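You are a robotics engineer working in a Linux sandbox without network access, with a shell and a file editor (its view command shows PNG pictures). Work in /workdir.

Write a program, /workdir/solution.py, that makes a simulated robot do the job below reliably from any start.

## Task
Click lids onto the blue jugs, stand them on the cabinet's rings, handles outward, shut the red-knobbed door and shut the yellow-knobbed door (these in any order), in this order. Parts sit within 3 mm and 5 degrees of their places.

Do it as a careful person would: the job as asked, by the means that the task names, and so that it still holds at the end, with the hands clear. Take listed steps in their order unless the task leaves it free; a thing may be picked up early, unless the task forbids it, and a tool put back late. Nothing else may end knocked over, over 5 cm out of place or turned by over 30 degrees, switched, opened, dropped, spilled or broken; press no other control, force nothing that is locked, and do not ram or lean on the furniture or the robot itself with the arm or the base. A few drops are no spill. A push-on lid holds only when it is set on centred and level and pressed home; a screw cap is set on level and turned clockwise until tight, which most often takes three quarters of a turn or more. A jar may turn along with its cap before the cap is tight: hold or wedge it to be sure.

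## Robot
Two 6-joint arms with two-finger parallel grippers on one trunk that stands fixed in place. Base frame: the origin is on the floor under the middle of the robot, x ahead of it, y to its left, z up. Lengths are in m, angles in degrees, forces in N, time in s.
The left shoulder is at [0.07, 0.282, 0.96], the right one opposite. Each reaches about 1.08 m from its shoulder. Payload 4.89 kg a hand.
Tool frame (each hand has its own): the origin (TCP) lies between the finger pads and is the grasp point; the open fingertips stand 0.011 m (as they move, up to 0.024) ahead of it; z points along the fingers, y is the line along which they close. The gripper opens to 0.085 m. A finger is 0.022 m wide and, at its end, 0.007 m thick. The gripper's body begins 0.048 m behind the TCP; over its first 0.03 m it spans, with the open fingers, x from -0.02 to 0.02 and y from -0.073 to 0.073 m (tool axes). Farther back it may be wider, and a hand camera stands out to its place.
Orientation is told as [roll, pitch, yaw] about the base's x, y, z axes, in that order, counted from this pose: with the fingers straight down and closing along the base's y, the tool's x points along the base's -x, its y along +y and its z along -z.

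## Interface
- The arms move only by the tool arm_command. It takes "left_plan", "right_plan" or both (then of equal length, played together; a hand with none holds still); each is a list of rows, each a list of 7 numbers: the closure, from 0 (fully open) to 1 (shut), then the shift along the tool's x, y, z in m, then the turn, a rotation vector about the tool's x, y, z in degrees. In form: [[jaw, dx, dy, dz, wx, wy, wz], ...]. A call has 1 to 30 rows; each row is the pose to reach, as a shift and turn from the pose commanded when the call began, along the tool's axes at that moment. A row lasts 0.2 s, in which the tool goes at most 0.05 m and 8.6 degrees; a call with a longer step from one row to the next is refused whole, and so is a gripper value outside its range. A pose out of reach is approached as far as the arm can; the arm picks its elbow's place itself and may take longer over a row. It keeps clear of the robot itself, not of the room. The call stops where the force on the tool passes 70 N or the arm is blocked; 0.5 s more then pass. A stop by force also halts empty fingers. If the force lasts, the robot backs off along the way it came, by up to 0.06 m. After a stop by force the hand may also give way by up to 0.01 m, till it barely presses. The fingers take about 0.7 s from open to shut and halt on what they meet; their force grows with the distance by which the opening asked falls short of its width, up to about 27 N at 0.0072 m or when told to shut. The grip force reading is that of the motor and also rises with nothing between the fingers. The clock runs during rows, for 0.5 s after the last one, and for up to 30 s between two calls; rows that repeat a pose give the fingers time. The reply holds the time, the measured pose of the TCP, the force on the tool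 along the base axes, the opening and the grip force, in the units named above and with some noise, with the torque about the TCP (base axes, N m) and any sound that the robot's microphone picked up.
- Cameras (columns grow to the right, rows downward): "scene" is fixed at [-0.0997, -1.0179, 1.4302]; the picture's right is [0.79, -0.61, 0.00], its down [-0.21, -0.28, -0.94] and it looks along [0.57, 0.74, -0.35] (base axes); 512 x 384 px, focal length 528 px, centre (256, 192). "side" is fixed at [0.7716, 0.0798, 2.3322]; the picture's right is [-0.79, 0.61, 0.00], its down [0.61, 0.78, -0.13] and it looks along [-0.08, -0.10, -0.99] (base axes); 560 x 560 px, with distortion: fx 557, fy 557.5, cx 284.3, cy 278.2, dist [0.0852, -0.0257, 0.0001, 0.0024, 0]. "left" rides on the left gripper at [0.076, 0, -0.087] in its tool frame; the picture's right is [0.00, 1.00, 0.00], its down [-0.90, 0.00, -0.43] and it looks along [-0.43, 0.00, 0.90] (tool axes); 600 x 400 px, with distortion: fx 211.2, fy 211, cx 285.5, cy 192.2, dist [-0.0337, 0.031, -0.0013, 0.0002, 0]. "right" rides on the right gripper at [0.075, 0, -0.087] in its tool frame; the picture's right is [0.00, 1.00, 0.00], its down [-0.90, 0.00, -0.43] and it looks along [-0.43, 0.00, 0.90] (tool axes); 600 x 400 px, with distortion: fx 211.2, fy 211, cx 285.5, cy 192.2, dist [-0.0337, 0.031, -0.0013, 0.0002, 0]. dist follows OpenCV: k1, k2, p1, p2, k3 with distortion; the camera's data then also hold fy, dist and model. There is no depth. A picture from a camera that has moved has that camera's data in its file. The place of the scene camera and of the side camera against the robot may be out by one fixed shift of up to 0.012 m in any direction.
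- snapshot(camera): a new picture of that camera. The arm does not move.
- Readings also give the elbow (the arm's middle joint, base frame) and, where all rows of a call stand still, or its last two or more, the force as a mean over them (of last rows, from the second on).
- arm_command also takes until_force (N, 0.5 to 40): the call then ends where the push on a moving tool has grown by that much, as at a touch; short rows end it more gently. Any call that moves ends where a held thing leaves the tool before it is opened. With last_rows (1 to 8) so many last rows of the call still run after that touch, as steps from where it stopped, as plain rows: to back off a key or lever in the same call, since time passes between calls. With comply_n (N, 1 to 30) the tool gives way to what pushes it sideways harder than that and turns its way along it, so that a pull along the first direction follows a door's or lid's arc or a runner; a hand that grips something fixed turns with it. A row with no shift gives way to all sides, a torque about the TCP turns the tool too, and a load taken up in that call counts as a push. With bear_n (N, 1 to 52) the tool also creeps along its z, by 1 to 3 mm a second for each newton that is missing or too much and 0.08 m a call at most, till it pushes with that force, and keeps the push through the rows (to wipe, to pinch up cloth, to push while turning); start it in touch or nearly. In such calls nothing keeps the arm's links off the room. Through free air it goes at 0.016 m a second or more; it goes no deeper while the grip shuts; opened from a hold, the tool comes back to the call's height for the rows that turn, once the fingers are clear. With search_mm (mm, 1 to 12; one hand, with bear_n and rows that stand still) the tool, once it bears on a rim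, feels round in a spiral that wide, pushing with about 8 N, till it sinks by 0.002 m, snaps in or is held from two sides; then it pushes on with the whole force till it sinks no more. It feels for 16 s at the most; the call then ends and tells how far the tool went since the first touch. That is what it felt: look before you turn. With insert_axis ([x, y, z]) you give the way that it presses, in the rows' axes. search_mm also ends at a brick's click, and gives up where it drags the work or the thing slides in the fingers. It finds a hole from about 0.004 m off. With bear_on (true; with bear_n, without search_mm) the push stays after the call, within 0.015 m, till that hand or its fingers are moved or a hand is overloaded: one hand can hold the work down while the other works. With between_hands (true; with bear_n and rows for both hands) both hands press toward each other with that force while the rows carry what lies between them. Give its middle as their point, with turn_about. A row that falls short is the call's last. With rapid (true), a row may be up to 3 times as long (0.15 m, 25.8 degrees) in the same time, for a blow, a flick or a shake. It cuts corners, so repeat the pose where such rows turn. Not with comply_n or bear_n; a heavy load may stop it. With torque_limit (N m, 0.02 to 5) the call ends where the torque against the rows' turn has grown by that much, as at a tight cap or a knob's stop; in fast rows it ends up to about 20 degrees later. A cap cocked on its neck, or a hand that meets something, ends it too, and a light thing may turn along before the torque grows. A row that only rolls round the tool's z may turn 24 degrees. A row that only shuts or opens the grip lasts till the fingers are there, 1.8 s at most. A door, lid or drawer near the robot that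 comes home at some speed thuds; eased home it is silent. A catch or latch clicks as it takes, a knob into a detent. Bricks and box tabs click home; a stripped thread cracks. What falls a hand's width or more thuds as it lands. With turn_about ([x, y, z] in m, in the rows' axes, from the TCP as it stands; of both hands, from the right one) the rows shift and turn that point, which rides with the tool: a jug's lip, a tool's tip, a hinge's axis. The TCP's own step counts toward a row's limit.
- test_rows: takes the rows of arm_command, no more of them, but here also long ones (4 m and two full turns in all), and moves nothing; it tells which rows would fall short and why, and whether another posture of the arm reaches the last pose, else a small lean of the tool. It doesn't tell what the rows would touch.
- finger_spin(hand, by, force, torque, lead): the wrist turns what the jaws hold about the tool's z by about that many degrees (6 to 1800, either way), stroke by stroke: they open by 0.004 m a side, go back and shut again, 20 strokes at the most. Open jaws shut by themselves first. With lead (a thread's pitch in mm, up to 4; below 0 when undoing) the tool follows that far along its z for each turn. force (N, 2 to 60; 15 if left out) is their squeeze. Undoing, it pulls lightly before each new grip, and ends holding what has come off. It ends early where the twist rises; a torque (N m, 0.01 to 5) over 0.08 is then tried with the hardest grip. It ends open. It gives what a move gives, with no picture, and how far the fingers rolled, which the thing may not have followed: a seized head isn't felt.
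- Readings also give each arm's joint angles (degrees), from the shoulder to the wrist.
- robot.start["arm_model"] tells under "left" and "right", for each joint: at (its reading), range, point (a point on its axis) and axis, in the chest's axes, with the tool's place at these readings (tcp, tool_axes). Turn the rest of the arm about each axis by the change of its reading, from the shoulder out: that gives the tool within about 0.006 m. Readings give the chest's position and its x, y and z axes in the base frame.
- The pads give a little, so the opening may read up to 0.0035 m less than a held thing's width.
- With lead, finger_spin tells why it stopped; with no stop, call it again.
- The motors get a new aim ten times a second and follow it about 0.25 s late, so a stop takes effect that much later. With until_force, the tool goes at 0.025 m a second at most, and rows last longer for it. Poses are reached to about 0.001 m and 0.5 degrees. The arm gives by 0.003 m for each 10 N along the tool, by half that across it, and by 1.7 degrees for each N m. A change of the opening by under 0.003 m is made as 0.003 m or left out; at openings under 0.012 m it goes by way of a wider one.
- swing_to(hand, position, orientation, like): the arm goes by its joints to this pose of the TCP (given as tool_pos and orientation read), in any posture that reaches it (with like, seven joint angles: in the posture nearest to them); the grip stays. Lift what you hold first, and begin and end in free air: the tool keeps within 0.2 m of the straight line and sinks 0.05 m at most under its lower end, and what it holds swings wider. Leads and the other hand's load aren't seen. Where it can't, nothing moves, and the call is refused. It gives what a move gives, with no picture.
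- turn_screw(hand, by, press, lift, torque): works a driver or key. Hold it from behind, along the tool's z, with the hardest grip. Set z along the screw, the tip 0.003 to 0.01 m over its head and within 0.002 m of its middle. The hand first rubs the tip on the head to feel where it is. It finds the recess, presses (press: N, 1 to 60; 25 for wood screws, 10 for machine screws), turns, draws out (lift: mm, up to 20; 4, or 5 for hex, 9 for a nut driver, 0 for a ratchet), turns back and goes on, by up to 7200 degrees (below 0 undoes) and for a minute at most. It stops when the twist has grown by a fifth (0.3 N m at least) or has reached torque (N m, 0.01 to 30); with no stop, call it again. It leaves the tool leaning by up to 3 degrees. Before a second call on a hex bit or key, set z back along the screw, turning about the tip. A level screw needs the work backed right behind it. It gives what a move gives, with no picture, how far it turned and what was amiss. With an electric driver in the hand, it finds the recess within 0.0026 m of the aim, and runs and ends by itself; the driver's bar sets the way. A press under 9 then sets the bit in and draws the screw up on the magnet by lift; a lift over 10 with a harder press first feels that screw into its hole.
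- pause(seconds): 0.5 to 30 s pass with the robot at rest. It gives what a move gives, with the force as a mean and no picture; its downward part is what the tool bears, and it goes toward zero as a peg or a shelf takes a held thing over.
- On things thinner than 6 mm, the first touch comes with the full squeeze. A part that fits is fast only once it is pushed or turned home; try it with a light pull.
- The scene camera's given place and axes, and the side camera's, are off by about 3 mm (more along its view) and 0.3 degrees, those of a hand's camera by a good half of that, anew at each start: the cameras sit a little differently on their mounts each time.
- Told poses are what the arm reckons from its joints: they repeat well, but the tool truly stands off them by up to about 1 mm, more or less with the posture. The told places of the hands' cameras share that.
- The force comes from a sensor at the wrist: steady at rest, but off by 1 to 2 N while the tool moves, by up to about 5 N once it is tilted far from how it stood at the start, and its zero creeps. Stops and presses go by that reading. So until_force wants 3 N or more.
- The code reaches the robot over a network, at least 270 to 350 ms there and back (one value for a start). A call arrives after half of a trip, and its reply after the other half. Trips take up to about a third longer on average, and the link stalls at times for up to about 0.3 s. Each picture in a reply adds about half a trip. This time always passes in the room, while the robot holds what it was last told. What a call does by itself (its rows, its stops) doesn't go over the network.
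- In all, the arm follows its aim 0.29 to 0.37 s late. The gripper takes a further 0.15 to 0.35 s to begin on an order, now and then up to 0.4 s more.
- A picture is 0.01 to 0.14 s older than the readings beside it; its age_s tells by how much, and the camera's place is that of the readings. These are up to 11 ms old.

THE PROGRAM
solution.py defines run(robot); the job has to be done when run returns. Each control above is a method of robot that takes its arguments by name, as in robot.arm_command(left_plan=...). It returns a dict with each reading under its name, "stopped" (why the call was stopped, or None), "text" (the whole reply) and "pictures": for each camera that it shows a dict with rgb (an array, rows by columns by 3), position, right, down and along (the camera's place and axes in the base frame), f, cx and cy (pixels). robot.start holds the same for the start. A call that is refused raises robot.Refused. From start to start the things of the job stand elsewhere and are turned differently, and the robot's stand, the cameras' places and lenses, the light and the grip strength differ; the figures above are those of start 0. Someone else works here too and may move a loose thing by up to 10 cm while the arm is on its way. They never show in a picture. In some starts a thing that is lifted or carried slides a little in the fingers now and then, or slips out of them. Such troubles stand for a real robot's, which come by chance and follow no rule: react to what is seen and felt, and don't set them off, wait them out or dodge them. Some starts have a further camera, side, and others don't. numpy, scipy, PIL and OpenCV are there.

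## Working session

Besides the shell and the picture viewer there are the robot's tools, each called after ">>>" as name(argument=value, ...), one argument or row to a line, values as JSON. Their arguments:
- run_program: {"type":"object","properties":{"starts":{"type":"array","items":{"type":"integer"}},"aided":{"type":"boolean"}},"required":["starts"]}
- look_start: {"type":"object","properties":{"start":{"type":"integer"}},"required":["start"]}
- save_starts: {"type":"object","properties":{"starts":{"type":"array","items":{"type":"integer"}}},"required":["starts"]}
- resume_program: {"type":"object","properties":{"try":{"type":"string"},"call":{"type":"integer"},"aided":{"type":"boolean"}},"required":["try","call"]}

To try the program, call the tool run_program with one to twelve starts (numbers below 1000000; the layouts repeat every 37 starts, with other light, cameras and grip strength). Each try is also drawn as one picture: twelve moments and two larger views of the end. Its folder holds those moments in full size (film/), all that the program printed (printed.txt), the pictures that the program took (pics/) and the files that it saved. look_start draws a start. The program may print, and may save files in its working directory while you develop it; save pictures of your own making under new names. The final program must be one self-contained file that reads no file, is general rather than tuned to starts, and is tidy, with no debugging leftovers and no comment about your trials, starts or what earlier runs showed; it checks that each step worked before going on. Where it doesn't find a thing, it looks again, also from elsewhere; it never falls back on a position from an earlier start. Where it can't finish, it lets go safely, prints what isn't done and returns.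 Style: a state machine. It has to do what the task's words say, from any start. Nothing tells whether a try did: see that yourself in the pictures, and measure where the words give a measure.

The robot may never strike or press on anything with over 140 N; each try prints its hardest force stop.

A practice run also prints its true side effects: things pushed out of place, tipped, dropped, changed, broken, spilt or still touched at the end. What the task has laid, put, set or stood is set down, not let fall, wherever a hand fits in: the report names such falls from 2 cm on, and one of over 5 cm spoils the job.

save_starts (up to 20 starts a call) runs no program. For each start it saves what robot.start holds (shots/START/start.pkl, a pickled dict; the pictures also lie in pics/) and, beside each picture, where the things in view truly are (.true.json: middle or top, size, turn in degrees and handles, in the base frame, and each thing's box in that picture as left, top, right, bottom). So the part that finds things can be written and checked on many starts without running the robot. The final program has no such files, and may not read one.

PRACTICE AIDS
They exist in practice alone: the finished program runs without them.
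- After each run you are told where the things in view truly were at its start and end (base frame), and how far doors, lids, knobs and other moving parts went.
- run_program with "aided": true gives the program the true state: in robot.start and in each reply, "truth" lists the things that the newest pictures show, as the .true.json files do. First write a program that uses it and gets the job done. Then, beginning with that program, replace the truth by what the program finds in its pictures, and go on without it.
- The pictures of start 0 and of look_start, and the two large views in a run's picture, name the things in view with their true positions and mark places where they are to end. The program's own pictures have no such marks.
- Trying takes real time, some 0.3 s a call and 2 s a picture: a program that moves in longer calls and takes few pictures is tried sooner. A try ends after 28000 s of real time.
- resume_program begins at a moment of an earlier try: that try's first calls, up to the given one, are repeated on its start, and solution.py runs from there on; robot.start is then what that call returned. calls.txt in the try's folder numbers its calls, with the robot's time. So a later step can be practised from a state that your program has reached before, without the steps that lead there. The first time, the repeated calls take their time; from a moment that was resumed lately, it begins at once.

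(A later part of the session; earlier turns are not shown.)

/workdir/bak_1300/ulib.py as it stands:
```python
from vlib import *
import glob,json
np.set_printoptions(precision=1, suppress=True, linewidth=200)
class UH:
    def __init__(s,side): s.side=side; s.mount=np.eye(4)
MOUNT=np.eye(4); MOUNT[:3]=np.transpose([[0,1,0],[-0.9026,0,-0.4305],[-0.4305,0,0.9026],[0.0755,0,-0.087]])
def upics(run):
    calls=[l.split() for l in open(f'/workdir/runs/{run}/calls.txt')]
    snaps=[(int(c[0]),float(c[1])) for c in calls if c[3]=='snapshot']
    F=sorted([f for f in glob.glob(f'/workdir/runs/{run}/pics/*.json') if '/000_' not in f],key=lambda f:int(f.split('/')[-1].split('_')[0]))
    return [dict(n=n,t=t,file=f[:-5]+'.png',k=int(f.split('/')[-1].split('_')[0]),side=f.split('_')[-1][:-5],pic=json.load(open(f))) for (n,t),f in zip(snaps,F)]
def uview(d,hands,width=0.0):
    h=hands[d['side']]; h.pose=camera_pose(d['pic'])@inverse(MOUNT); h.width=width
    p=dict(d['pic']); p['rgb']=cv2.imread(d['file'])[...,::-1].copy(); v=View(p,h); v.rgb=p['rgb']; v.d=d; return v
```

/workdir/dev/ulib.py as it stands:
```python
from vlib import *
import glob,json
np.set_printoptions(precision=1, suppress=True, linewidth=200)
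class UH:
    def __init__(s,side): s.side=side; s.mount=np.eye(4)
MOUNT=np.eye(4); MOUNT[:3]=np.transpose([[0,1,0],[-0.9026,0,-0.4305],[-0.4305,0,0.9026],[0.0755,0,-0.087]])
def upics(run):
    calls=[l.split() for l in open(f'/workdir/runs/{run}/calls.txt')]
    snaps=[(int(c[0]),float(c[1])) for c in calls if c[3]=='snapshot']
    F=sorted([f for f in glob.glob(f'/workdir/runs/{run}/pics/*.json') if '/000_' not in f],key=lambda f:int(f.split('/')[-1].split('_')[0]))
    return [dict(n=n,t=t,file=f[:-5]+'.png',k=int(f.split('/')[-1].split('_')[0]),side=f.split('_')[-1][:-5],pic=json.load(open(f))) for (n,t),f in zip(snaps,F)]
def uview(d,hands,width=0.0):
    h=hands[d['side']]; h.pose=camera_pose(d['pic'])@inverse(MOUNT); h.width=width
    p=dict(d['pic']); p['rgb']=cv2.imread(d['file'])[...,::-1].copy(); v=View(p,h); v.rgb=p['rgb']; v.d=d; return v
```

>>> run_program(
  starts=[345,351,352,353,354,355,356,357,358,359,360,361],
)

```text
start 345: the program ran to its end; ended at 1293 s after 505 calls; force stops 0; side effects: none; picture: runs/042_start345/film.png
truly, at the start (base frame, m): small blue jug middle [0.475, 0.304, 0.796], turned -150.0 degrees; small blue jug middle [0.396, 0.147, 0.796], turned 72.0 degrees; small blue jug middle [0.874, -0.375, 0.796], turned -51.0 degrees; blue lid middle [0.552, 0.004, 0.745], turned 13.0 degrees; blue lid middle [0.627, -0.101, 0.745], turned -35.0 degrees; blue lid middle [0.716, -0.189, 0.745], turned 5.0 degrees; red-knobbed door middle [0.491, 0.08, 0.851], turned to 112.0 degrees (shut 0.0, open 120.0); yellow-knobbed door middle [0.808, -0.237, 0.851], turned to 112.0 degrees (shut 0.0, open 120.0); jug cabinet middle [0.765, 0.037, 0.849], turned -45.0 degrees; pine board middle [0.704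, -0.025, 0.722], turned -45.0 degrees; bottle cap middle [0.983, 0.219, 0.918], turned -45.0 degrees; plastic cup middle [0.764, 0.382, 0.76], turned -55.0 degrees
truly, at the end (base frame, m): small blue jug middle [0.684, 0.114, 0.806], turned -46.0 degrees; small blue jug middle [0.763, 0.035, 0.806], turned -46.0 degrees; small blue jug middle [0.843, -0.044, 0.806], turned -45.0 degrees; blue lid middle [0.697, 0.126, 0.883], turned 115.0 degrees; blue lid middle [0.776, 0.047, 0.883], turned -147.0 degrees; blue lid middle [0.856, -0.031, 0.883], turned 15.0 degrees; red-knobbed door middle [0.64, 0.04, 0.851], turned to 0.0 degrees (shut 0.0, open 120.0); yellow-knobbed door middle [0.768, -0.088, 0.851], turned to -0.0 degrees (shut 0.0, open 120.0)
truly, parts that move: red-knobbed door turns from 0 (shut) to 120 (open) degrees: 112 at the start, 0 to 112 on the way, 0 at the end; yellow-knobbed door turns from 0 (shut) to 120 (open) degrees: 112 at the start, 0 to 112 on the way, -0 at the end; left glass door turns from 0 (shut) to 95 (open) degrees: 0 at the start, 0 to 0 on the way, 0 at the end; teal gift box right front ear turns from 90 (shut) to 0 (open) degrees: 0 at the start, 0 to 0 on the way, 0 at the end; teal gift box right outer wall turns from 90 (shut) to 0 (open) degrees: 0 at the start, 0 to 0 on the way, 0 at the end; teal gift box right wall top turns from 90 (shut) to 0 (open) degrees: 0 at the start, 0 to 0 on the way, 0 at the end; teal gift box right inner wall turns from 90 (shut) to 0 (open) degrees: 0 at the start, 0 to 0 on the way, 0 at the end; teal gift box front wall turns from 90 (shut) to 0 (open) degrees: 0 at the start, 0 to 0 on the way, 0 at the end
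carry: the lid has slipped out of the fingers
approach: a lid is not where it was
seat_lid: the lid has slipped out of the fingers

start 351: the program ran to its end; ended at 801 s after 338 calls; force stops 0; side effects: none; picture: runs/042_start351/film.png
truly, at the start (base frame, m): small blue jug middle [0.533, 0.3, 0.796], turned -65.0 degrees; small blue jug middle [0.347, 0.136, 0.796], turned -98.0 degrees; small blue jug middle [0.922, -0.263, 0.796], turned 110.0 degrees; blue lid middle [0.539, -0.013, 0.745], turned -75.0 degrees; blue lid middle [0.627, -0.101, 0.745], turned -35.0 degrees; blue lid middle [0.7, -0.211, 0.745], turned 35.0 degrees; red-knobbed door middle [0.491, 0.079, 0.851], turned to 112.0 degrees (shut 0.0, open 120.0); yellow-knobbed door middle [0.808, -0.237, 0.851], turned to 112.0 degrees (shut 0.0, open 120.0); jug cabinet middle [0.765, 0.036, 0.849], turned -45.0 degrees; bottle cap middle [0.983, 0.219, 0.918], turned -45.0 degrees; plastic cup middle [0.764, 0.382, 0.76], turned -55.0 degrees
truly, at the end (base frame, m): small blue jug middle [0.683, 0.114, 0.806], turned -46.0 degrees; small blue jug middle [0.843, -0.044, 0.806], turned -45.0 degrees; small blue jug middle [0.763, 0.035, 0.806], turned -47.0 degrees; blue lid middle [0.856, -0.031, 0.883], turned -38.0 degrees; blue lid middle [0.696, 0.127, 0.883], turned -11.0 degrees; blue lid middle [0.776, 0.047, 0.883], turned -146.0 degrees; red-knobbed door middle [0.64, 0.04, 0.851], turned to 0.0 degrees (shut 0.0, open 120.0); yellow-knobbed door middle [0.768, -0.088, 0.851], turned to -0.0 degrees (shut 0.0, open 120.0)
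truly, parts that move: red-knobbed door turns from 0 (shut) to 120 (open) degrees: 112 at the start, 0 to 112 on the way, 0 at the end; yellow-knobbed door turns from 0 (shut) to 120 (open) degrees: 112 at the start, 0 to 112 on the way, -0 at the end; left glass door turns from 0 (shut) to 95 (open) degrees: 0 at the start, 0 to 0 on the way, 0 at the end; teal gift box right outer wall turns from 90 (shut) to 0 (open) degrees: 0 at the start, 0 to 0 on the way, 0 at the end; teal gift box right wall top turns from 90 (shut) to 0 (open) degrees: 0 at the start, 0 to 0 on the way, 0 at the end; teal gift box right inner wall turns from 90 (shut) to 0 (open) degrees: 0 at the start, 0 to 0 on the way, 0 at the end; teal gift box right back ear turns from 90 (shut) to 0 (open) degrees: 0 at the start, 0 to 0 on the way, 0 at the end; teal gift box left outer wall turns from 90 (shut) to 0 (open) degrees: 0 at the start, 0 to 0 on the way, 0 at the end

start 352: the program ran to its end; ended at 761 s after 340 calls; force stops 0; side effects: none; picture: runs/042_start352/film.png
truly, at the start (base frame, m): small blue jug middle [0.587, 0.345, 0.796], turned -143.0 degrees; small blue jug middle [0.423, 0.234, 0.796], turned 85.0 degrees; small blue jug middle [0.98, -0.277, 0.796], turned 179.0 degrees; blue lid middle [0.61, 0.058, 0.745], turned -75.0 degrees; blue lid middle [0.698, -0.03, 0.745], turned -35.0 degrees; blue lid middle [0.786, -0.119, 0.745], turned 5.0 degrees; red-knobbed door middle [0.562, 0.15, 0.851], turned to 112.0 degrees (shut 0.0, open 120.0); yellow-knobbed door middle [0.879, -0.167, 0.851], turned to 112.0 degrees (shut 0.0, open 120.0); jug cabinet middle [0.835, 0.107, 0.849], turned -45.0 degrees
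truly, at the end (base frame, m): small blue jug middle [0.834, 0.105, 0.806], turned -45.0 degrees; small blue jug middle [0.755, 0.185, 0.806], turned -45.0 degrees; small blue jug middle [0.913, 0.027, 0.806], turned -46.0 degrees; blue lid middle [0.767, 0.197, 0.883], turned 161.0 degrees; blue lid middle [0.847, 0.118, 0.883], turned 68.0 degrees; blue lid middle [0.926, 0.04, 0.883], turned -134.0 degrees; red-knobbed door middle [0.711, 0.111, 0.851], turned to 0.0 degrees (shut 0.0, open 120.0); yellow-knobbed door middle [0.839, -0.018, 0.851], turned to -0.0 degrees (shut 0.0, open 120.0)
truly, parts that move: red-knobbed door turns from 0 (shut) to 120 (open) degrees: 112 at the start, 0 to 112 on the way, 0 at the end; yellow-knobbed door turns from 0 (shut) to 120 (open) degrees: 112 at the start, 0 to 112 on the way, -0 at the end; teal gift box left front ear turns from 90 (shut) to 0 (open) degrees: 0 at the start, 0 to 0 on the way, 0 at the end; teal gift box left outer wall turns from 90 (shut) to 0 (open) degrees: 0 at the start, 0 to 0 on the way, 0 at the end; teal gift box left wall top turns from 90 (shut) to 0 (open) degrees: 0 at the start, 0 to 0 on the way, 0 at the end; teal gift box left inner wall turns from 90 (shut) to 0 (open) degrees: 0 at the start, 0 to 0 on the way, 0 at the end; teal gift box front wall turns from 90 (shut) to 0 (open) degrees: 0 at the start, 0 to 0 on the way, 0 at the end; teal gift box right front ear turns from 90 (shut) to 0 (open) degrees: 0 at the start, 0 to 0 on the way, 0 at the end

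start 353: the program ran to its end; ended at 784 s after 352 calls; force stops 0; side effects: none; picture: runs/042_start353/film.png
truly, at the start (base frame, m): small blue jug middle [0.551, 0.425, 0.796], turned -175.0 degrees; small blue jug middle [0.483, 0.283, 0.796], turned 33.0 degrees; small blue jug middle [1.028, -0.224, 0.796], turned -116.0 degrees; blue lid middle [0.61, 0.058, 0.745], turned -75.0 degrees; blue lid middle [0.722, -0.012, 0.745], turned -57.0 degrees; blue lid middle [0.752, -0.151, 0.745], turned 40.0 degrees; red-knobbed door middle [0.562, 0.15, 0.851], turned to 112.0 degrees (shut 0.0, open 120.0); yellow-knobbed door middle [0.879, -0.166, 0.851], turned to 112.0 degrees (shut 0.0, open 120.0); jug cabinet middle [0.835, 0.107, 0.849], turned -45.0 degrees
truly, at the end (base frame, m): small blue jug middle [0.834, 0.106, 0.806], turned -46.0 degrees; small blue jug middle [0.755, 0.185, 0.806], turned -46.0 degrees; small blue jug middle [0.913, 0.027, 0.806], turned -46.0 degrees; blue lid middle [0.768, 0.197, 0.883], turned -149.0 degrees; blue lid middle [0.847, 0.119, 0.883], turned 71.0 degrees; blue lid middle [0.926, 0.039, 0.883], turned 180.0 degrees; red-knobbed door middle [0.711, 0.111, 0.851], turned to 0.0 degrees (shut 0.0, open 120.0); yellow-knobbed door middle [0.839, -0.018, 0.851], turned to -0.0 degrees (shut 0.0, open 120.0)
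truly, parts that move: red-knobbed door turns from 0 (shut) to 120 (open) degrees: 112 at the start, 0 to 112 on the way, 0 at the end; yellow-knobbed door turns from 0 (shut) to 120 (open) degrees: 112 at the start, 0 to 112 on the way, -0 at the end; teal gift box left front ear turns from 90 (shut) to 0 (open) degrees: 0 at the start, 0 to 0 on the way, 0 at the end; teal gift box left outer wall turns from 90 (shut) to 0 (open) degrees: 0 at the start, 0 to 0 on the way, 0 at the end; teal gift box left wall top turns from 90 (shut) to 0 (open) degrees: 0 at the start, 0 to 0 on the way, 0 at the end; teal gift box left inner wall turns from 90 (shut) to 0 (open) degrees: 0 at the start, 0 to 0 on the way, 0 at the end; teal gift box front wall turns from 90 (shut) to 0 (open) degrees: 0 at the start, 0 to 0 on the way, 0 at the end; teal gift box right front ear turns from 90 (shut) to 0 (open) degrees: 0 at the start, 0 to 0 on the way, 0 at the end

start 354: the program ran to its end; ended at 712 s after 315 calls; force stops 0; side effects: none; picture: runs/042_start354/film.png
truly, at the start (base frame, m): small blue jug middle [0.663, 0.282, 0.796], turned -164.0 degrees; small blue jug middle [0.533, 0.178, 0.796], turned -65.0 degrees; small blue jug middle [0.964, -0.324, 0.796], turned -126.0 degrees; blue lid middle [0.61, -0.013, 0.745], turned -75.0 degrees; blue lid middle [0.698, -0.101, 0.745], turned -35.0 degrees; blue lid middle [0.786, -0.19, 0.745], turned 5.0 degrees; red-knobbed door middle [0.562, 0.079, 0.851], turned to 112.0 degrees (shut 0.0, open 120.0); yellow-knobbed door middle [0.879, -0.237, 0.851], turned to 112.0 degrees (shut 0.0, open 120.0)
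truly, at the end (base frame, m): small blue jug middle [0.834, 0.035, 0.806], turned -46.0 degrees; small blue jug middle [0.754, 0.114, 0.806], turned -46.0 degrees; small blue jug middle [0.914, -0.044, 0.806], turned -46.0 degrees; blue lid middle [0.767, 0.127, 0.883], turned -51.0 degrees; blue lid middle [0.847, 0.047, 0.883], turned 68.0 degrees; blue lid middle [0.926, -0.031, 0.883], turned -170.0 degrees; red-knobbed door middle [0.711, 0.04, 0.851], turned to 0.0 degrees (shut 0.0, open 120.0); yellow-knobbed door middle [0.839, -0.088, 0.851], turned to 0.0 degrees (shut 0.0, open 120.0)
truly, parts that move: red-knobbed door turns from 0 (shut) to 120 (open) degrees: 112 at the start, 0 to 112 on the way, 0 at the end; yellow-knobbed door turns from 0 (shut) to 120 (open) degrees: 112 at the start, 0 to 112 on the way, 0 at the end; left glass door turns from 0 (shut) to 95 (open) degrees: 0 at the start, 0 to 0 on the way, 0 at the end; teal gift box left front ear turns from 90 (shut) to 0 (open) degrees: 0 at the start, 0 to 0 on the way, 0 at the end; teal gift box left outer wall turns from 90 (shut) to 0 (open) degrees: 0 at the start, 0 to 0 on the way, 0 at the end; teal gift box left wall top turns from 90 (shut) to 0 (open) degrees: 0 at the start, 0 to 0 on the way, 0 at the end; teal gift box left inner wall turns from 90 (shut) to 0 (open) degrees: 0 at the start, 0 to 0 on the way, 0 at the end; teal gift box front wall turns from 90 (shut) to 0 (open) degrees: 0 at the start, 0 to 0 on the way, 0 at the end

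start 355: the program ran to its end; ended at 855 s after 329 calls; force stops 0; side effects: none; picture: runs/042_start355/film.png
truly, at the start (base frame, m): small blue jug middle [0.552, 0.29, 0.796], turned 95.0 degrees; small blue jug middle [0.389, 0.192, 0.796], turned -137.0 degrees; small blue jug middle [1.061, -0.279, 0.796], turned -95.0 degrees; blue lid middle [0.61, -0.013, 0.745], turned -75.0 degrees; blue lid middle [0.698, -0.101, 0.745], turned -35.0 degrees; blue lid middle [0.786, -0.19, 0.745], turned 5.0 degrees; red-knobbed door middle [0.562, 0.079, 0.851], turned to 112.0 degrees (shut 0.0, open 120.0); yellow-knobbed door middle [0.879, -0.237, 0.851], turned to 112.0 degrees (shut 0.0, open 120.0)
truly, at the end (base frame, m): small blue jug middle [0.589, 0.312, 0.796], turned 136.0 degrees; small blue jug middle [0.341, 0.257, 0.784], turned -165.0 degrees; small blue jug middle [1.06, -0.279, 0.796], turned -93.0 degrees; blue lid middle [0.346, 0.24, 0.861], turned -98.0 degrees; blue lid middle [0.986, -0.145, 0.745], turned 104.0 degrees; blue lid middle [0.576, 0.299, 0.873], turned 51.0 degrees; red-knobbed door middle [0.562, 0.08, 0.851], turned to 112.0 degrees (shut 0.0, open 120.0); yellow-knobbed door middle [0.879, -0.237, 0.851], turned to 112.0 degrees (shut 0.0, open 120.0)
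truly, parts that move: red-knobbed door turns from 0 (shut) to 120 (open) degrees: 112 at the start, 112 to 112 on the way, 112 at the end; yellow-knobbed door turns from 0 (shut) to 120 (open) degrees: 112 at the start, 112 to 112 on the way, 112 at the end; teal gift box left outer wall turns from 90 (shut) to 0 (open) degrees: 0 at the start, 0 to 0 on the way, 0 at the end; teal gift box left wall top turns from 90 (shut) to 0 (open) degrees: 0 at the start, 0 to 0 on the way, 0 at the end; teal gift box left inner wall turns from 90 (shut) to 0 (open) degrees: 0 at the start, 0 to 0 on the way, 0 at the end; teal gift box front wall turns from 90 (shut) to 0 (open) degrees: 0 at the start, 0 to 0 on the way, 0 at the end; teal gift box left back ear turns from 90 (shut) to 0 (open) degrees: 0 at the start, 0 to 0 on the way, 0 at the end; teal gift box right front ear turns from 90 (shut) to 0 (open) degrees: 0 at the start, 0 to 0 on the way, 0 at the end
take: the lid has slipped out of the fingers
carry: the lid has slipped out of the fingers
choose: no move is left that would help
choose: no move is left that would help
choose: no move is left that would help
Not done: 1 of 3 jugs without a lid.
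Not done: 3 of 3 jugs not on a ring.
Not done: the red-knobbed door is not shut.
Not done: the yellow-knobbed door is not shut.

start 356: the program ran to its end; ended at 900 s after 369 calls; force stops 0; side effects: none; picture: runs/042_start356/film.png
truly, at the start (base frame, m): small blue jug middle [0.813, 0.477, 0.744], turned -170.0 degrees; small blue jug middle [0.684, 0.363, 0.796], turned 175.0 degrees; small blue jug middle [0.704, -0.413, 0.796], turned 86.0 degrees; blue lid middle [0.672, 0.06, 0.745], turned -120.0 degrees; blue lid middle [0.672, -0.065, 0.745], turned -80.0 degrees; blue lid middle [0.672, -0.19, 0.745], turned -40.0 degrees; red-knobbed door middle [0.703, 0.159, 0.851], turned to 112.0 degrees (shut 0.0, open 120.0); yellow-knobbed door middle [0.703, -0.289, 0.851], turned to 112.0 degrees (shut 0.0, open 120.0)
truly, at the end (base frame, m): small blue jug middle [0.865, 0.047, 0.806], turned -91.0 degrees; small blue jug middle [0.865, -0.177, 0.806], turned -90.0 degrees; small blue jug middle [0.865, -0.066, 0.806], turned -91.0 degrees; blue lid middle [0.883, -0.177, 0.883], turned -40.0 degrees; blue lid middle [0.882, -0.066, 0.883], turned 94.0 degrees; blue lid middle [0.883, 0.046, 0.883], turned 0.0 degrees; red-knobbed door middle [0.781, 0.025, 0.851], turned to 0.0 degrees (shut 0.0, open 120.0); yellow-knobbed door middle [0.781, -0.156, 0.851], turned to -0.0 degrees (shut 0.0, open 120.0)
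truly, parts that move: red-knobbed door turns from 0 (shut) to 120 (open) degrees: 112 at the start, 0 to 112 on the way, 0 at the end; yellow-knobbed door turns from 0 (shut) to 120 (open) degrees: 112 at the start, 0 to 112 on the way, -0 at the end; left glass door turns from 0 (shut) to 95 (open) degrees: 0 at the start, 0 to 0 on the way, 0 at the end; teal gift box front wall turns from 90 (shut) to 0 (open) degrees: 0 at the start, 0 to 0 on the way, 0 at the end; teal gift box right front ear turns from 90 (shut) to 0 (open) degrees: 0 at the start, 0 to 0 on the way, 0 at the end; teal gift box left front ear turns from 90 (shut) to 0 (open) degrees: 0 at the start, 0 to 0 on the way, 0 at the end; teal gift box right outer wall turns from 90 (shut) to 0 (open) degrees: 0 at the start, 0 to 0 on the way, 0 at the end; teal gift box left outer wall turns from 90 (shut) to 0 (open) degrees: 0 at the start, 0 to 0 on the way, 0 at the end

start 357: the program ran to its end; ended at 818 s after 358 calls; force stops 0; side effects: none; picture: runs/042_start357/film.png
truly, at the start (base frame, m): small blue jug middle [0.564, 0.461, 0.796], turned 49.0 degrees; small blue jug middle [0.436, 0.3, 0.796], turned 70.0 degrees; small blue jug middle [1.02, -0.185, 0.796], turned -15.0 degrees; blue lid middle [0.643, 0.167, 0.745], turned -128.0 degrees; blue lid middle [0.698, 0.04, 0.745], turned -35.0 degrees; blue lid middle [0.769, -0.059, 0.745], turned 122.0 degrees; red-knobbed door middle [0.562, 0.221, 0.851], turned to 112.0 degrees (shut 0.0, open 120.0); yellow-knobbed door middle [0.879, -0.096, 0.851], turned to 112.0 degrees (shut 0.0, open 120.0); jug cabinet middle [0.835, 0.178, 0.849], turned -45.0 degrees
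truly, at the end (base frame, m): small blue jug middle [0.835, 0.176, 0.806], turned -45.0 degrees; small blue jug middle [0.754, 0.255, 0.806], turned -45.0 degrees; small blue jug middle [0.914, 0.097, 0.806], turned -45.0 degrees; blue lid middle [0.847, 0.189, 0.883], turned 140.0 degrees; blue lid middle [0.767, 0.267, 0.883], turned -145.0 degrees; blue lid middle [0.926, 0.109, 0.883], turned 80.0 degrees; red-knobbed door middle [0.711, 0.181, 0.851], turned to 0.0 degrees (shut 0.0, open 120.0); yellow-knobbed door middle [0.839, 0.053, 0.851], turned to -0.0 degrees (shut 0.0, open 120.0)
truly, parts that move: red-knobbed door turns from 0 (shut) to 120 (open) degrees: 112 at the start, 0 to 112 on the way, 0 at the end; yellow-knobbed door turns from 0 (shut) to 120 (open) degrees: 112 at the start, 0 to 112 on the way, -0 at the end; teal gift box front wall turns from 90 (shut) to 0 (open) degrees: 0 at the start, 0 to 0 on the way, 0 at the end; teal gift box right front ear turns from 90 (shut) to 0 (open) degrees: 0 at the start, 0 to 0 on the way, 0 at the end; teal gift box left front ear turns from 90 (shut) to 0 (open) degrees: 0 at the start, 0 to 0 on the way, 0 at the end; teal gift box right outer wall turns from 90 (shut) to 0 (open) degrees: 0 at the start, 0 to 0 on the way, 0 at the end; teal gift box back wall turns from 90 (shut) to 0 (open) degrees: 0 at the start, 0 to 0 on the way, 0 at the end; teal gift box right wall top turns from 90 (shut) to 0 (open) degrees: 0 at the start, 0 to 0 on the way, 0 at the end

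start 358: the program ran to its end; ended at 737 s after 332 calls; force stops 0; side effects: none; picture: runs/042_start358/film.png
truly, at the start (base frame, m): small blue jug middle [0.561, 0.394, 0.796], turned 62.0 degrees; small blue jug middle [0.402, 0.27, 0.796], turned -107.0 degrees; small blue jug middle [0.986, -0.312, 0.796], turned 54.0 degrees; blue lid middle [0.586, 0.032, 0.745], turned 144.0 degrees; blue lid middle [0.698, -0.03, 0.745], turned -35.0 degrees; blue lid middle [0.786, -0.119, 0.745], turned 5.0 degrees; red-knobbed door middle [0.562, 0.15, 0.851], turned to 112.0 degrees (shut 0.0, open 120.0); yellow-knobbed door middle [0.879, -0.167, 0.851], turned to 112.0 degrees (shut 0.0, open 120.0); jug cabinet middle [0.835, 0.107, 0.849], turned -45.0 degrees
truly, at the end (base frame, m): small blue jug middle [0.835, 0.105, 0.806], turned -45.0 degrees; small blue jug middle [0.913, 0.027, 0.806], turned -45.0 degrees; small blue jug middle [0.755, 0.184, 0.806], turned -45.0 degrees; blue lid middle [0.926, 0.039, 0.883], turned -148.0 degrees; blue lid middle [0.768, 0.197, 0.883], turned -148.0 degrees; blue lid middle [0.847, 0.118, 0.883], turned -69.0 degrees; red-knobbed door middle [0.711, 0.111, 0.851], turned to 0.0 degrees (shut 0.0, open 120.0); yellow-knobbed door middle [0.839, -0.018, 0.851], turned to -0.0 degrees (shut 0.0, open 120.0)
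truly, parts that move: red-knobbed door turns from 0 (shut) to 120 (open) degrees: 112 at the start, 0 to 112 on the way, 0 at the end; yellow-knobbed door turns from 0 (shut) to 120 (open) degrees: 112 at the start, 0 to 112 on the way, -0 at the end; teal gift box left front ear turns from 90 (shut) to 0 (open) degrees: 0 at the start, 0 to 0 on the way, 0 at the end; teal gift box left outer wall turns from 90 (shut) to 0 (open) degrees: 0 at the start, 0 to 0 on the way, 0 at the end; teal gift box left wall top turns from 90 (shut) to 0 (open) degrees: 0 at the start, 0 to 0 on the way, 0 at the end; teal gift box left inner wall turns from 90 (shut) to 0 (open) degrees: 0 at the start, 0 to 0 on the way, 0 at the end; teal gift box front wall turns from 90 (shut) to 0 (open) degrees: 0 at the start, 0 to 0 on the way, 0 at the end; teal gift box right front ear turns from 90 (shut) to 0 (open) degrees: 0 at the start, 0 to 0 on the way, 0 at the end

start 359: the program ran to its end; ended at 852 s after 368 calls; force stops 0; side effects: none; picture: runs/042_start359/film.png
truly, at the start (base frame, m): small blue jug middle [0.87, 0.317, 0.796], turned -85.0 degrees; small blue jug middle [0.707, 0.346, 0.796], turned -21.0 degrees; small blue jug middle [0.76, -0.384, 0.796], turned -126.0 degrees; blue lid middle [0.672, 0.06, 0.745], turned -120.0 degrees; blue lid middle [0.672, -0.065, 0.745], turned -80.0 degrees; blue lid middle [0.672, -0.19, 0.745], turned -40.0 degrees; red-knobbed door middle [0.703, 0.159, 0.851], turned to 112.0 degrees (shut 0.0, open 120.0); yellow-knobbed door middle [0.703, -0.289, 0.851], turned to 112.0 degrees (shut 0.0, open 120.0)
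truly, at the end (base frame, m): small blue jug middle [0.866, -0.177, 0.806], turned -91.0 degrees; small blue jug middle [0.865, 0.046, 0.806], turned -90.0 degrees; small blue jug middle [0.864, -0.065, 0.806], turned -90.0 degrees; blue lid middle [0.882, 0.046, 0.883], turned 170.0 degrees; blue lid middle [0.882, -0.066, 0.883], turned -54.0 degrees; blue lid middle [0.884, -0.177, 0.883], turned -36.0 degrees; red-knobbed door middle [0.781, 0.025, 0.851], turned to 0.0 degrees (shut 0.0, open 120.0); yellow-knobbed door middle [0.781, -0.156, 0.851], turned to -0.0 degrees (shut 0.0, open 120.0)
truly, parts that move: red-knobbed door turns from 0 (shut) to 120 (open) degrees: 112 at the start, 0 to 112 on the way, 0 at the end; yellow-knobbed door turns from 0 (shut) to 120 (open) degrees: 112 at the start, 0 to 112 on the way, -0 at the end; left glass door turns from 0 (shut) to 95 (open) degrees: 0 at the start, 0 to 0 on the way, 0 at the end; teal gift box front wall turns from 90 (shut) to 0 (open) degrees: 0 at the start, 0 to 0 on the way, 0 at the end; teal gift box left front ear turns from 90 (shut) to 0 (open) degrees: 0 at the start, 0 to 0 on the way, 0 at the end; teal gift box left outer wall turns from 90 (shut) to 0 (open) degrees: 0 at the start, 0 to 0 on the way, 0 at the end; teal gift box left wall top turns from 90 (shut) to 0 (open) degrees: 0 at the start, 0 to 0 on the way, 0 at the end; kitchen scale tare button slides from 0 (shut) to 2 (open) mm: -0 at the start, -0 to -0 on the way, -0 at the end
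carry: the lid has slipped out of the fingers

start 360: the program ran to its end; ended at 3161 s after 878 calls; force stops 0; side effects: none; picture: runs/042_start360/film.png
truly, at the start (base frame, m): small blue jug middle [0.595, 0.285, 0.796], turned 106.0 degrees; small blue jug middle [0.374, 0.233, 0.796], turned 166.0 degrees; small blue jug middle [0.944, -0.303, 0.796], turned -169.0 degrees; blue lid middle [0.574, 0.023, 0.745], turned -75.0 degrees; blue lid middle [0.663, -0.066, 0.745], turned -35.0 degrees; blue lid middle [0.751, -0.154, 0.745], turned 5.0 degrees; red-knobbed door middle [0.526, 0.115, 0.851], turned to 112.0 degrees (shut 0.0, open 120.0); yellow-knobbed door middle [0.843, -0.202, 0.851], turned to 112.0 degrees (shut 0.0, open 120.0)
truly, at the end (base frame, m): small blue jug middle [0.301, -1.489, 0.034], turned 22.0 degrees; small blue jug middle [0.719, 0.15, 0.806], turned -46.0 degrees; small blue jug middle [0.799, 0.071, 0.806], turned -46.0 degrees; blue lid middle [0.732, 0.162, 0.883], turned 78.0 degrees; blue lid middle [0.354, -1.546, 0.047], turned -151.0 degrees; blue lid middle [0.812, 0.083, 0.883], turned 152.0 degrees; red-knobbed door middle [0.526, 0.115, 0.851], turned to 112.0 degrees (shut 0.0, open 120.0); yellow-knobbed door middle [0.843, -0.202, 0.851], turned to 112.0 degrees (shut 0.0, open 120.0)
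truly, parts that move: red-knobbed door turns from 0 (shut) to 120 (open) degrees: 112 at the start, 112 to 112 on the way, 112 at the end; yellow-knobbed door turns from 0 (shut) to 120 (open) degrees: 112 at the start, 112 to 112 on the way, 112 at the end; left glass door turns from 0 (shut) to 95 (open) degrees: 0 at the start, 0 to 0 on the way, 0 at the end; teal gift box left front ear turns from 90 (shut) to 0 (open) degrees: 0 at the start, 0 to 0 on the way, 0 at the end; teal gift box left outer wall turns from 90 (shut) to 0 (open) degrees: 0 at the start, 0 to 0 on the way, 0 at the end; teal gift box left wall top turns from 90 (shut) to 0 (open) degrees: 0 at the start, 0 to 0 on the way, 0 at the end; teal gift box left inner wall turns from 90 (shut) to 0 (open) degrees: 0 at the start, 0 to 0 on the way, 0 at the end; teal gift box front wall turns from 90 (shut) to 0 (open) degrees: 0 at the start, 0 to 0 on the way, 0 at the end
carry: the lid has slipped out of the fingers
carry: the lid has slipped out of the fingers
carry: the jug has slipped out of the fingers
choose: no move is left that would help
choose: no move is left that would help
choose: no move is left that would help
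choose: no move is left that would help
choose: no move is left that would help
choose: no move is left that would help
choose: no move is left that would help
Not done: 1 of 3 jugs without a lid.
Not done: 1 of 3 jugs not on a ring.
Not done: the red-knobbed door is not shut.
Not done: the yellow-knobbed door is not shut.

start 361: the program ran to its end; ended at 835 s after 353 calls; force stops 0; side effects: none; picture: runs/042_start361/film.png
truly, at the start (base frame, m): small blue jug middle [0.48, 0.501, 0.745], turned -153.0 degrees; small blue jug middle [0.368, 0.124, 0.796], turned 134.0 degrees; small blue jug middle [0.932, -0.316, 0.796], turned -104.0 degrees; blue lid middle [0.539, -0.013, 0.745], turned -75.0 degrees; blue lid middle [0.627, -0.101, 0.745], turned -35.0 degrees; blue lid middle [0.738, -0.189, 0.745], turned 43.0 degrees; red-knobbed door middle [0.491, 0.079, 0.851], turned to 112.0 degrees (shut 0.0, open 120.0); yellow-knobbed door middle [0.808, -0.237, 0.851], turned to 112.0 degrees (shut 0.0, open 120.0); jug cabinet middle [0.765, 0.036, 0.849], turned -45.0 degrees; pine board middle [0.704, -0.025, 0.722], turned -45.0 degrees; bottle cap middle [0.983, 0.219, 0.918], turned -45.0 degrees
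truly, at the end (base frame, m): small blue jug middle [0.684, 0.114, 0.806], turned -46.0 degrees; small blue jug middle [0.764, 0.036, 0.806], turned -46.0 degrees; small blue jug middle [0.843, -0.044, 0.806], turned -45.0 degrees; blue lid middle [0.776, 0.048, 0.883], turned 89.0 degrees; blue lid middle [0.697, 0.127, 0.883], turned 148.0 degrees; blue lid middle [0.856, -0.031, 0.883], turned 109.0 degrees; red-knobbed door middle [0.64, 0.04, 0.851], turned to 0.0 degrees (shut 0.0, open 120.0); yellow-knobbed door middle [0.768, -0.088, 0.851], turned to -0.0 degrees (shut 0.0, open 120.0)
truly, parts that move: red-knobbed door turns from 0 (shut) to 120 (open) degrees: 112 at the start, 0 to 112 on the way, 0 at the end; yellow-knobbed door turns from 0 (shut) to 120 (open) degrees: 112 at the start, 0 to 112 on the way, -0 at the end; left glass door turns from 0 (shut) to 95 (open) degrees: 0 at the start, 0 to 0 on the way, 0 at the end; teal gift box left front ear turns from 90 (shut) to 0 (open) degrees: 0 at the start, 0 to 0 on the way, 0 at the end; teal gift box left outer wall turns from 90 (shut) to 0 (open) degrees: 0 at the start, 0 to 0 on the way, 0 at the end; teal gift box left wall top turns from 90 (shut) to 0 (open) degrees: 0 at the start, 0 to 0 on the way, 0 at the end; teal gift box left inner wall turns from 90 (shut) to 0 (open) degrees: 0 at the start, 0 to 0 on the way, 0 at the end; teal gift box front wall turns from 90 (shut) to 0 (open) degrees: 0 at the start, 0 to 0 on the way, 0 at the end
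```

View /workdir/runs/042_start355/film.png

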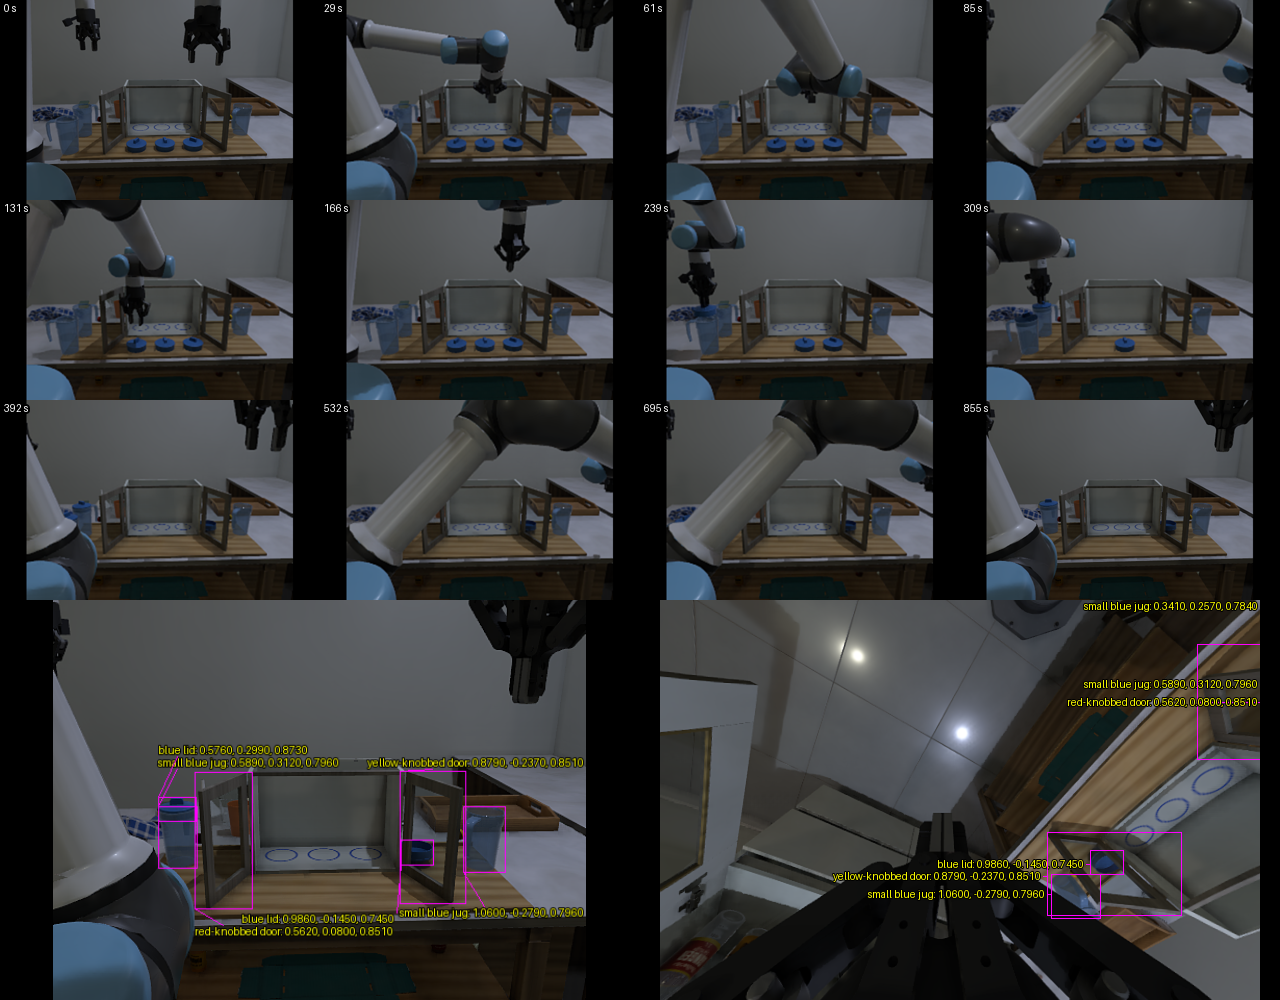

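```bash
cd /workdir/dev; python3 - <<'E'
from ulib import *
for run,hi in (('042_start355',900),('042_start360',1100)):
    print(run); out=[]
    for d in upics(run):
        p=np.array(d['pic']['position'])*1000
        if 100<d['t']<hi and p[2]<1090: out.append('%d #%d %.0fs %s %s'%(d['k'],d['n'],d['t'],d['side'][0],np.round(p).astype(int)))
    print(' | '.join(out))
E
cat offplan.py | head -70
```

```text
042_start355
58 #43 114s r [ 546  -30 1010] | 60 #45 117s r [538 -33 926] | 64 #48 122s r [538 -33 866] | 96 #74 176s r [ 883 -513 1024] | 101 #78 209s r [ 547  -30 1010] | 103 #80 211s r [539 -36 927] | 107 #83 216s r [539 -36 866] | 110 #86 221s r [539 -36 896] | 115 #90 233s r [ 330  153 1040] | 116 #91 233s r [ 330  153 1040] | 118 #93 236s r [ 404  196 1070] | 121 #95 239s r [ 330  153 1040] | 133 #106 259s r [ 330  153 1057] | 138 #110 271s r [ 787 -125 1011] | 140 #112 273s r [ 783 -114  926] | 143 #115 279s r [ 784 -114  866] | 146 #118 283s r [ 784 -114  897] | 151 #122 296s r [ 522  362 1039] | 152 #123 297s r [ 522  362 1039] | 154 #125 299s r [ 521  279 1069] | 156 #127 302s r [ 522  364 1038] | 169 #139 324s r [ 522  365 1053] | 174 #143 336s r [ 666 -158 1010] | 176 #145 339s r [ 601 -234  845] | 179 #148 345s r [ 624 -202  798] | 183 #151 349s r [ 624 -203  828] | 212 #178 412s r [ 883 -515 1024] | 217 #182 435s r [ 894 -306 1090] | 240 #203 500s r [ 882 -515 1024] | 245 #207 542s l [ 515  352 1059] | 247 #209 544s l [ 523  364 1054] | 250 #212 550s l [523 364 994] | 253 #215 554s l [ 524  365 1024] | 255 #217 556s l [ 548  371 1024] | 262 #223 567s l [ 546  370 1053] | 265 #225 590s l [ 338  163 1059] | 267 #227 592s l [ 330  156 1054] | 270 #230 598s l [330 156 994] | 273 #233 602s l [ 330  157 1024] | 275 #235 605s l [ 277  212 1014] | 282 #242 617s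 l [ 276  210 1042] | 306 #264 663s r [ 882 -514 1026] | 311 #268 706s l [ 560  361 1059] | 313 #270 708s l [ 552  368 1053] | 316 #273 713s l [552 369 993] | 319 #276 718s l [ 554  368 1024] | 321 #278 721s l [ 518  344 1024] | 329 #285 733s l [ 516  346 1052] | 331 #287 754s l [ 283  221 1047] | 333 #289 756s l [ 277  211 1041] | 336 #292 762s l [276 211 981] | 339 #295 766s l [ 276  210 1011] | 341 #297 769s l [ 271  250 1012] | 348 #303 780s l [ 271  250 1042] | 372 #326 828s r [ 883 -514 1024]
042_start360
57 #43 121s r [ 509    6 1008] | 59 #45 123s r [500   4 924] | 63 #48 129s r [501   4 865] | 66 #51 133s r [500   3 895] | 71 #55 145s r [ 299  189 1039] | 72 #56 146s r [ 299  189 1038] | 75 #58 148s r [ 373  231 1068] | 77 #60 151s r [ 297  190 1038] | 90 #71 172s r [ 298  188 1052] | 95 #75 182s r [ 630 -122 1008] | 97 #77 185s r [ 618 -128  924] | 101 #80 190s r [ 617 -127  864] | 104 #83 195s r [ 617 -127  894] | 109 #87 208s r [ 540  214 1037] | 110 #88 209s r [ 540  214 1037] | 113 #90 212s r [ 466  256 1068] | 115 #92 214s r [ 539  213 1045] | 129 #104 236s r [ 542  213 1058] | 132 #107 248s r [ 749  -88 1007] | 135 #109 250s r [740 -39 901] | 138 #112 256s r [742 -55 843] | 141 #115 260s r [741 -54 872] | 175 #144 345s r [ 751  -86 1008] | 178 #147 350s r [747 -36 902] | 181 #150 355s r [748 -52 844] | 185 #153 359s r [747 -51 874] | 215 #180 444s r [ 736  -84 1008] | 217 #182 447s r [731 -34 902] | 220 #185 452s r [734 -50 844] | 223 #188 456s r [734 -50 875] | 228 #192 469s r [ 896 -236 1018] | 229 #193 470s r [ 896 -236 1018] | 231 #195 472s r [ 853 -309 1048] | 233 #197 475s r [ 898 -234 1019] | 245 #208 496s r [ 889 -220 1029] | 249 #212 512s l [ 610  335 1057] | 252 #214 514s l [ 616  345 1051] | 255 #217 520s l [616 344 990] | 259 #221 526s l [ 617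  345 1021] | 264 #225 543s l [ 608  -37 1021] | 269 #230 552s l [ 608  -36 1051] | 276 #237 571s r [ 557  -10 1056] | 280 #240 577s r [ 434 -136  850] | 283 #243 582s r [473 -98 825] | 286 #246 587s r [472 -98 855] | 319 #276 683s l [ 465  624 1056] | 321 #278 689s l [ 395  716 1057] | 341 #297 761s r [ 896 -450 1022] | 364 #318 870s r [ 881 -210 1034] | 366 #320 873s r [ 890 -218 1030] | 369 #323 878s r [ 898 -232  972] | 372 #326 883s r [ 897 -232 1002] | 376 #330 896s r [ 664 -132 1003] | 381 #335 905s r [ 649 -132 1030] | 384 #338 910s r [ 701 -106 1057] | 388 #341 916s r [531 -61 852] | 391 #344 922s r [584 -75 826] | 394 #347 926s r [584 -75 856] | 396 #349 931s r [ 563 -166  857] | 400 #353 941s r [680 -48 846] | 405 #358 950s r [682 -46 826] | 409 #362 956s r [681 -47 826] | 411 #364 958s r [641 -86 847] | 417 #369 977s l [ 431  232 1058] | 419 #371 980s l [ 440  240 1052] | 422 #374 985s l [440 241 992] | 425 #377 990s l [ 441  242 1022] | 429 #381 1008s l [ 555  -21 1024] | 435 #387 1019s l [ 558  -21 1052] | 441 #392 1034s r [ 620  -26 1057] | 444 #395 1040s r [ 661 -199  851] | 447 #398 1045s r [ 648 -146  826] | 450 #401 1050s r [ 649 -146  856] | 452 #403 1054s r [484 -84 854] | 456 #407 1065s r [600  32 855] | 463 #413 1075s r [601  33 835] | 467 #417 1081s r [598  31 836] | 469 #419 1084s r [560  -8 861]
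from lib import *
import sys,time
class H:
    def __init__(s,side,st):
        s.side=side; s.kinematics=Kinematics(st['arm_model'][side],shift(*st['chest position'])); sg=1 if side=='left' else -1
        s.park=s.pose=hand_pose(s.kinematics.base+[0.36,0.14*sg,0.24],sg*15)
def desc(S,m):
    if m is None: return 'NONE'
    t=m.target; l=S.local(t[:3,3]); tool=m.thing.pose@m.grasp.tool
    if m.onto is not None: return '%s-LID%.0f'%(m.hand.side[0],180-tilt_of(tool))
    if S.inside(t[:3,3]): return '%s-RING%.0f'%(m.hand.side[0],180-tilt_of(tool))
    return '%s-%s%s%.0f>%.0f(%.2f,%.2f%s)'%(m.hand.side[0],'L'*isinstance(m.thing,Lid),m.grasp.kind,180-tilt_of(tool),180-tilt_of(t@m.grasp.tool),l[0],l[1],'' if tilt_of(t)<10 else ',t%.0f'%tilt_of(t))
def setup(n):
    s,T=load(n); S=truth_scene(T); hands=[H('left',s),H('right',s)]
    return S,Planner(S,hands,trunk_solids(shift(*s['chest position']),[h.kinematics for h in hands]))
def simulate(S,P):
    out=[]
    for it in range(16):
        if all(j.placed for j in S.jugs): return out,True
        m=P.next_move() or (out.append('CLEAR') or P.clearing_move()); out.append(desc(S,m))
        if m is None: break
        if m.door: out.append('DOOR %s %.0f'%m.door)
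        if (S.doors.update({m.door[0]:m.door[1]}) if m.door else 0) or P.overhang(m)>0.01: out[-1]+='!EDGE'
        if m.door: S.doors[m.door[0]]=112.0
        if m.onto is not None:
            S.lids.remove(m.thing); m.onto.tab=heading_of((inverse(m.onto.pose)@m.target)[:3,0]); m.onto.clicked=True
        else:
            m.thing.left.append(m.thing.pose)
            if isinstance(m.thing,Jug): m.thing.placed=bool(S.inside(m.target[:3,3]))
            m.thing.pose=m.target
            if isinstance(m.thing,Lid) and tilt_of(m.target)<90:
                m.thing.upright=True; p=m.target[:3,3]; m.thing.pose=standing(*p[:2],S.top_under(p),heading_of(m.target[:3,1]))
    return out,False
if __name__=='__main__':
  for n in map(int,sys.argv[1:]):
    S,P=setup(n); t=time.time(); out,ok=simulate(S,P)
    print(n,'OK' if ok else 'FAIL',len(out),'%.0fs'%(time.time()-t),*out,flush=True)
```

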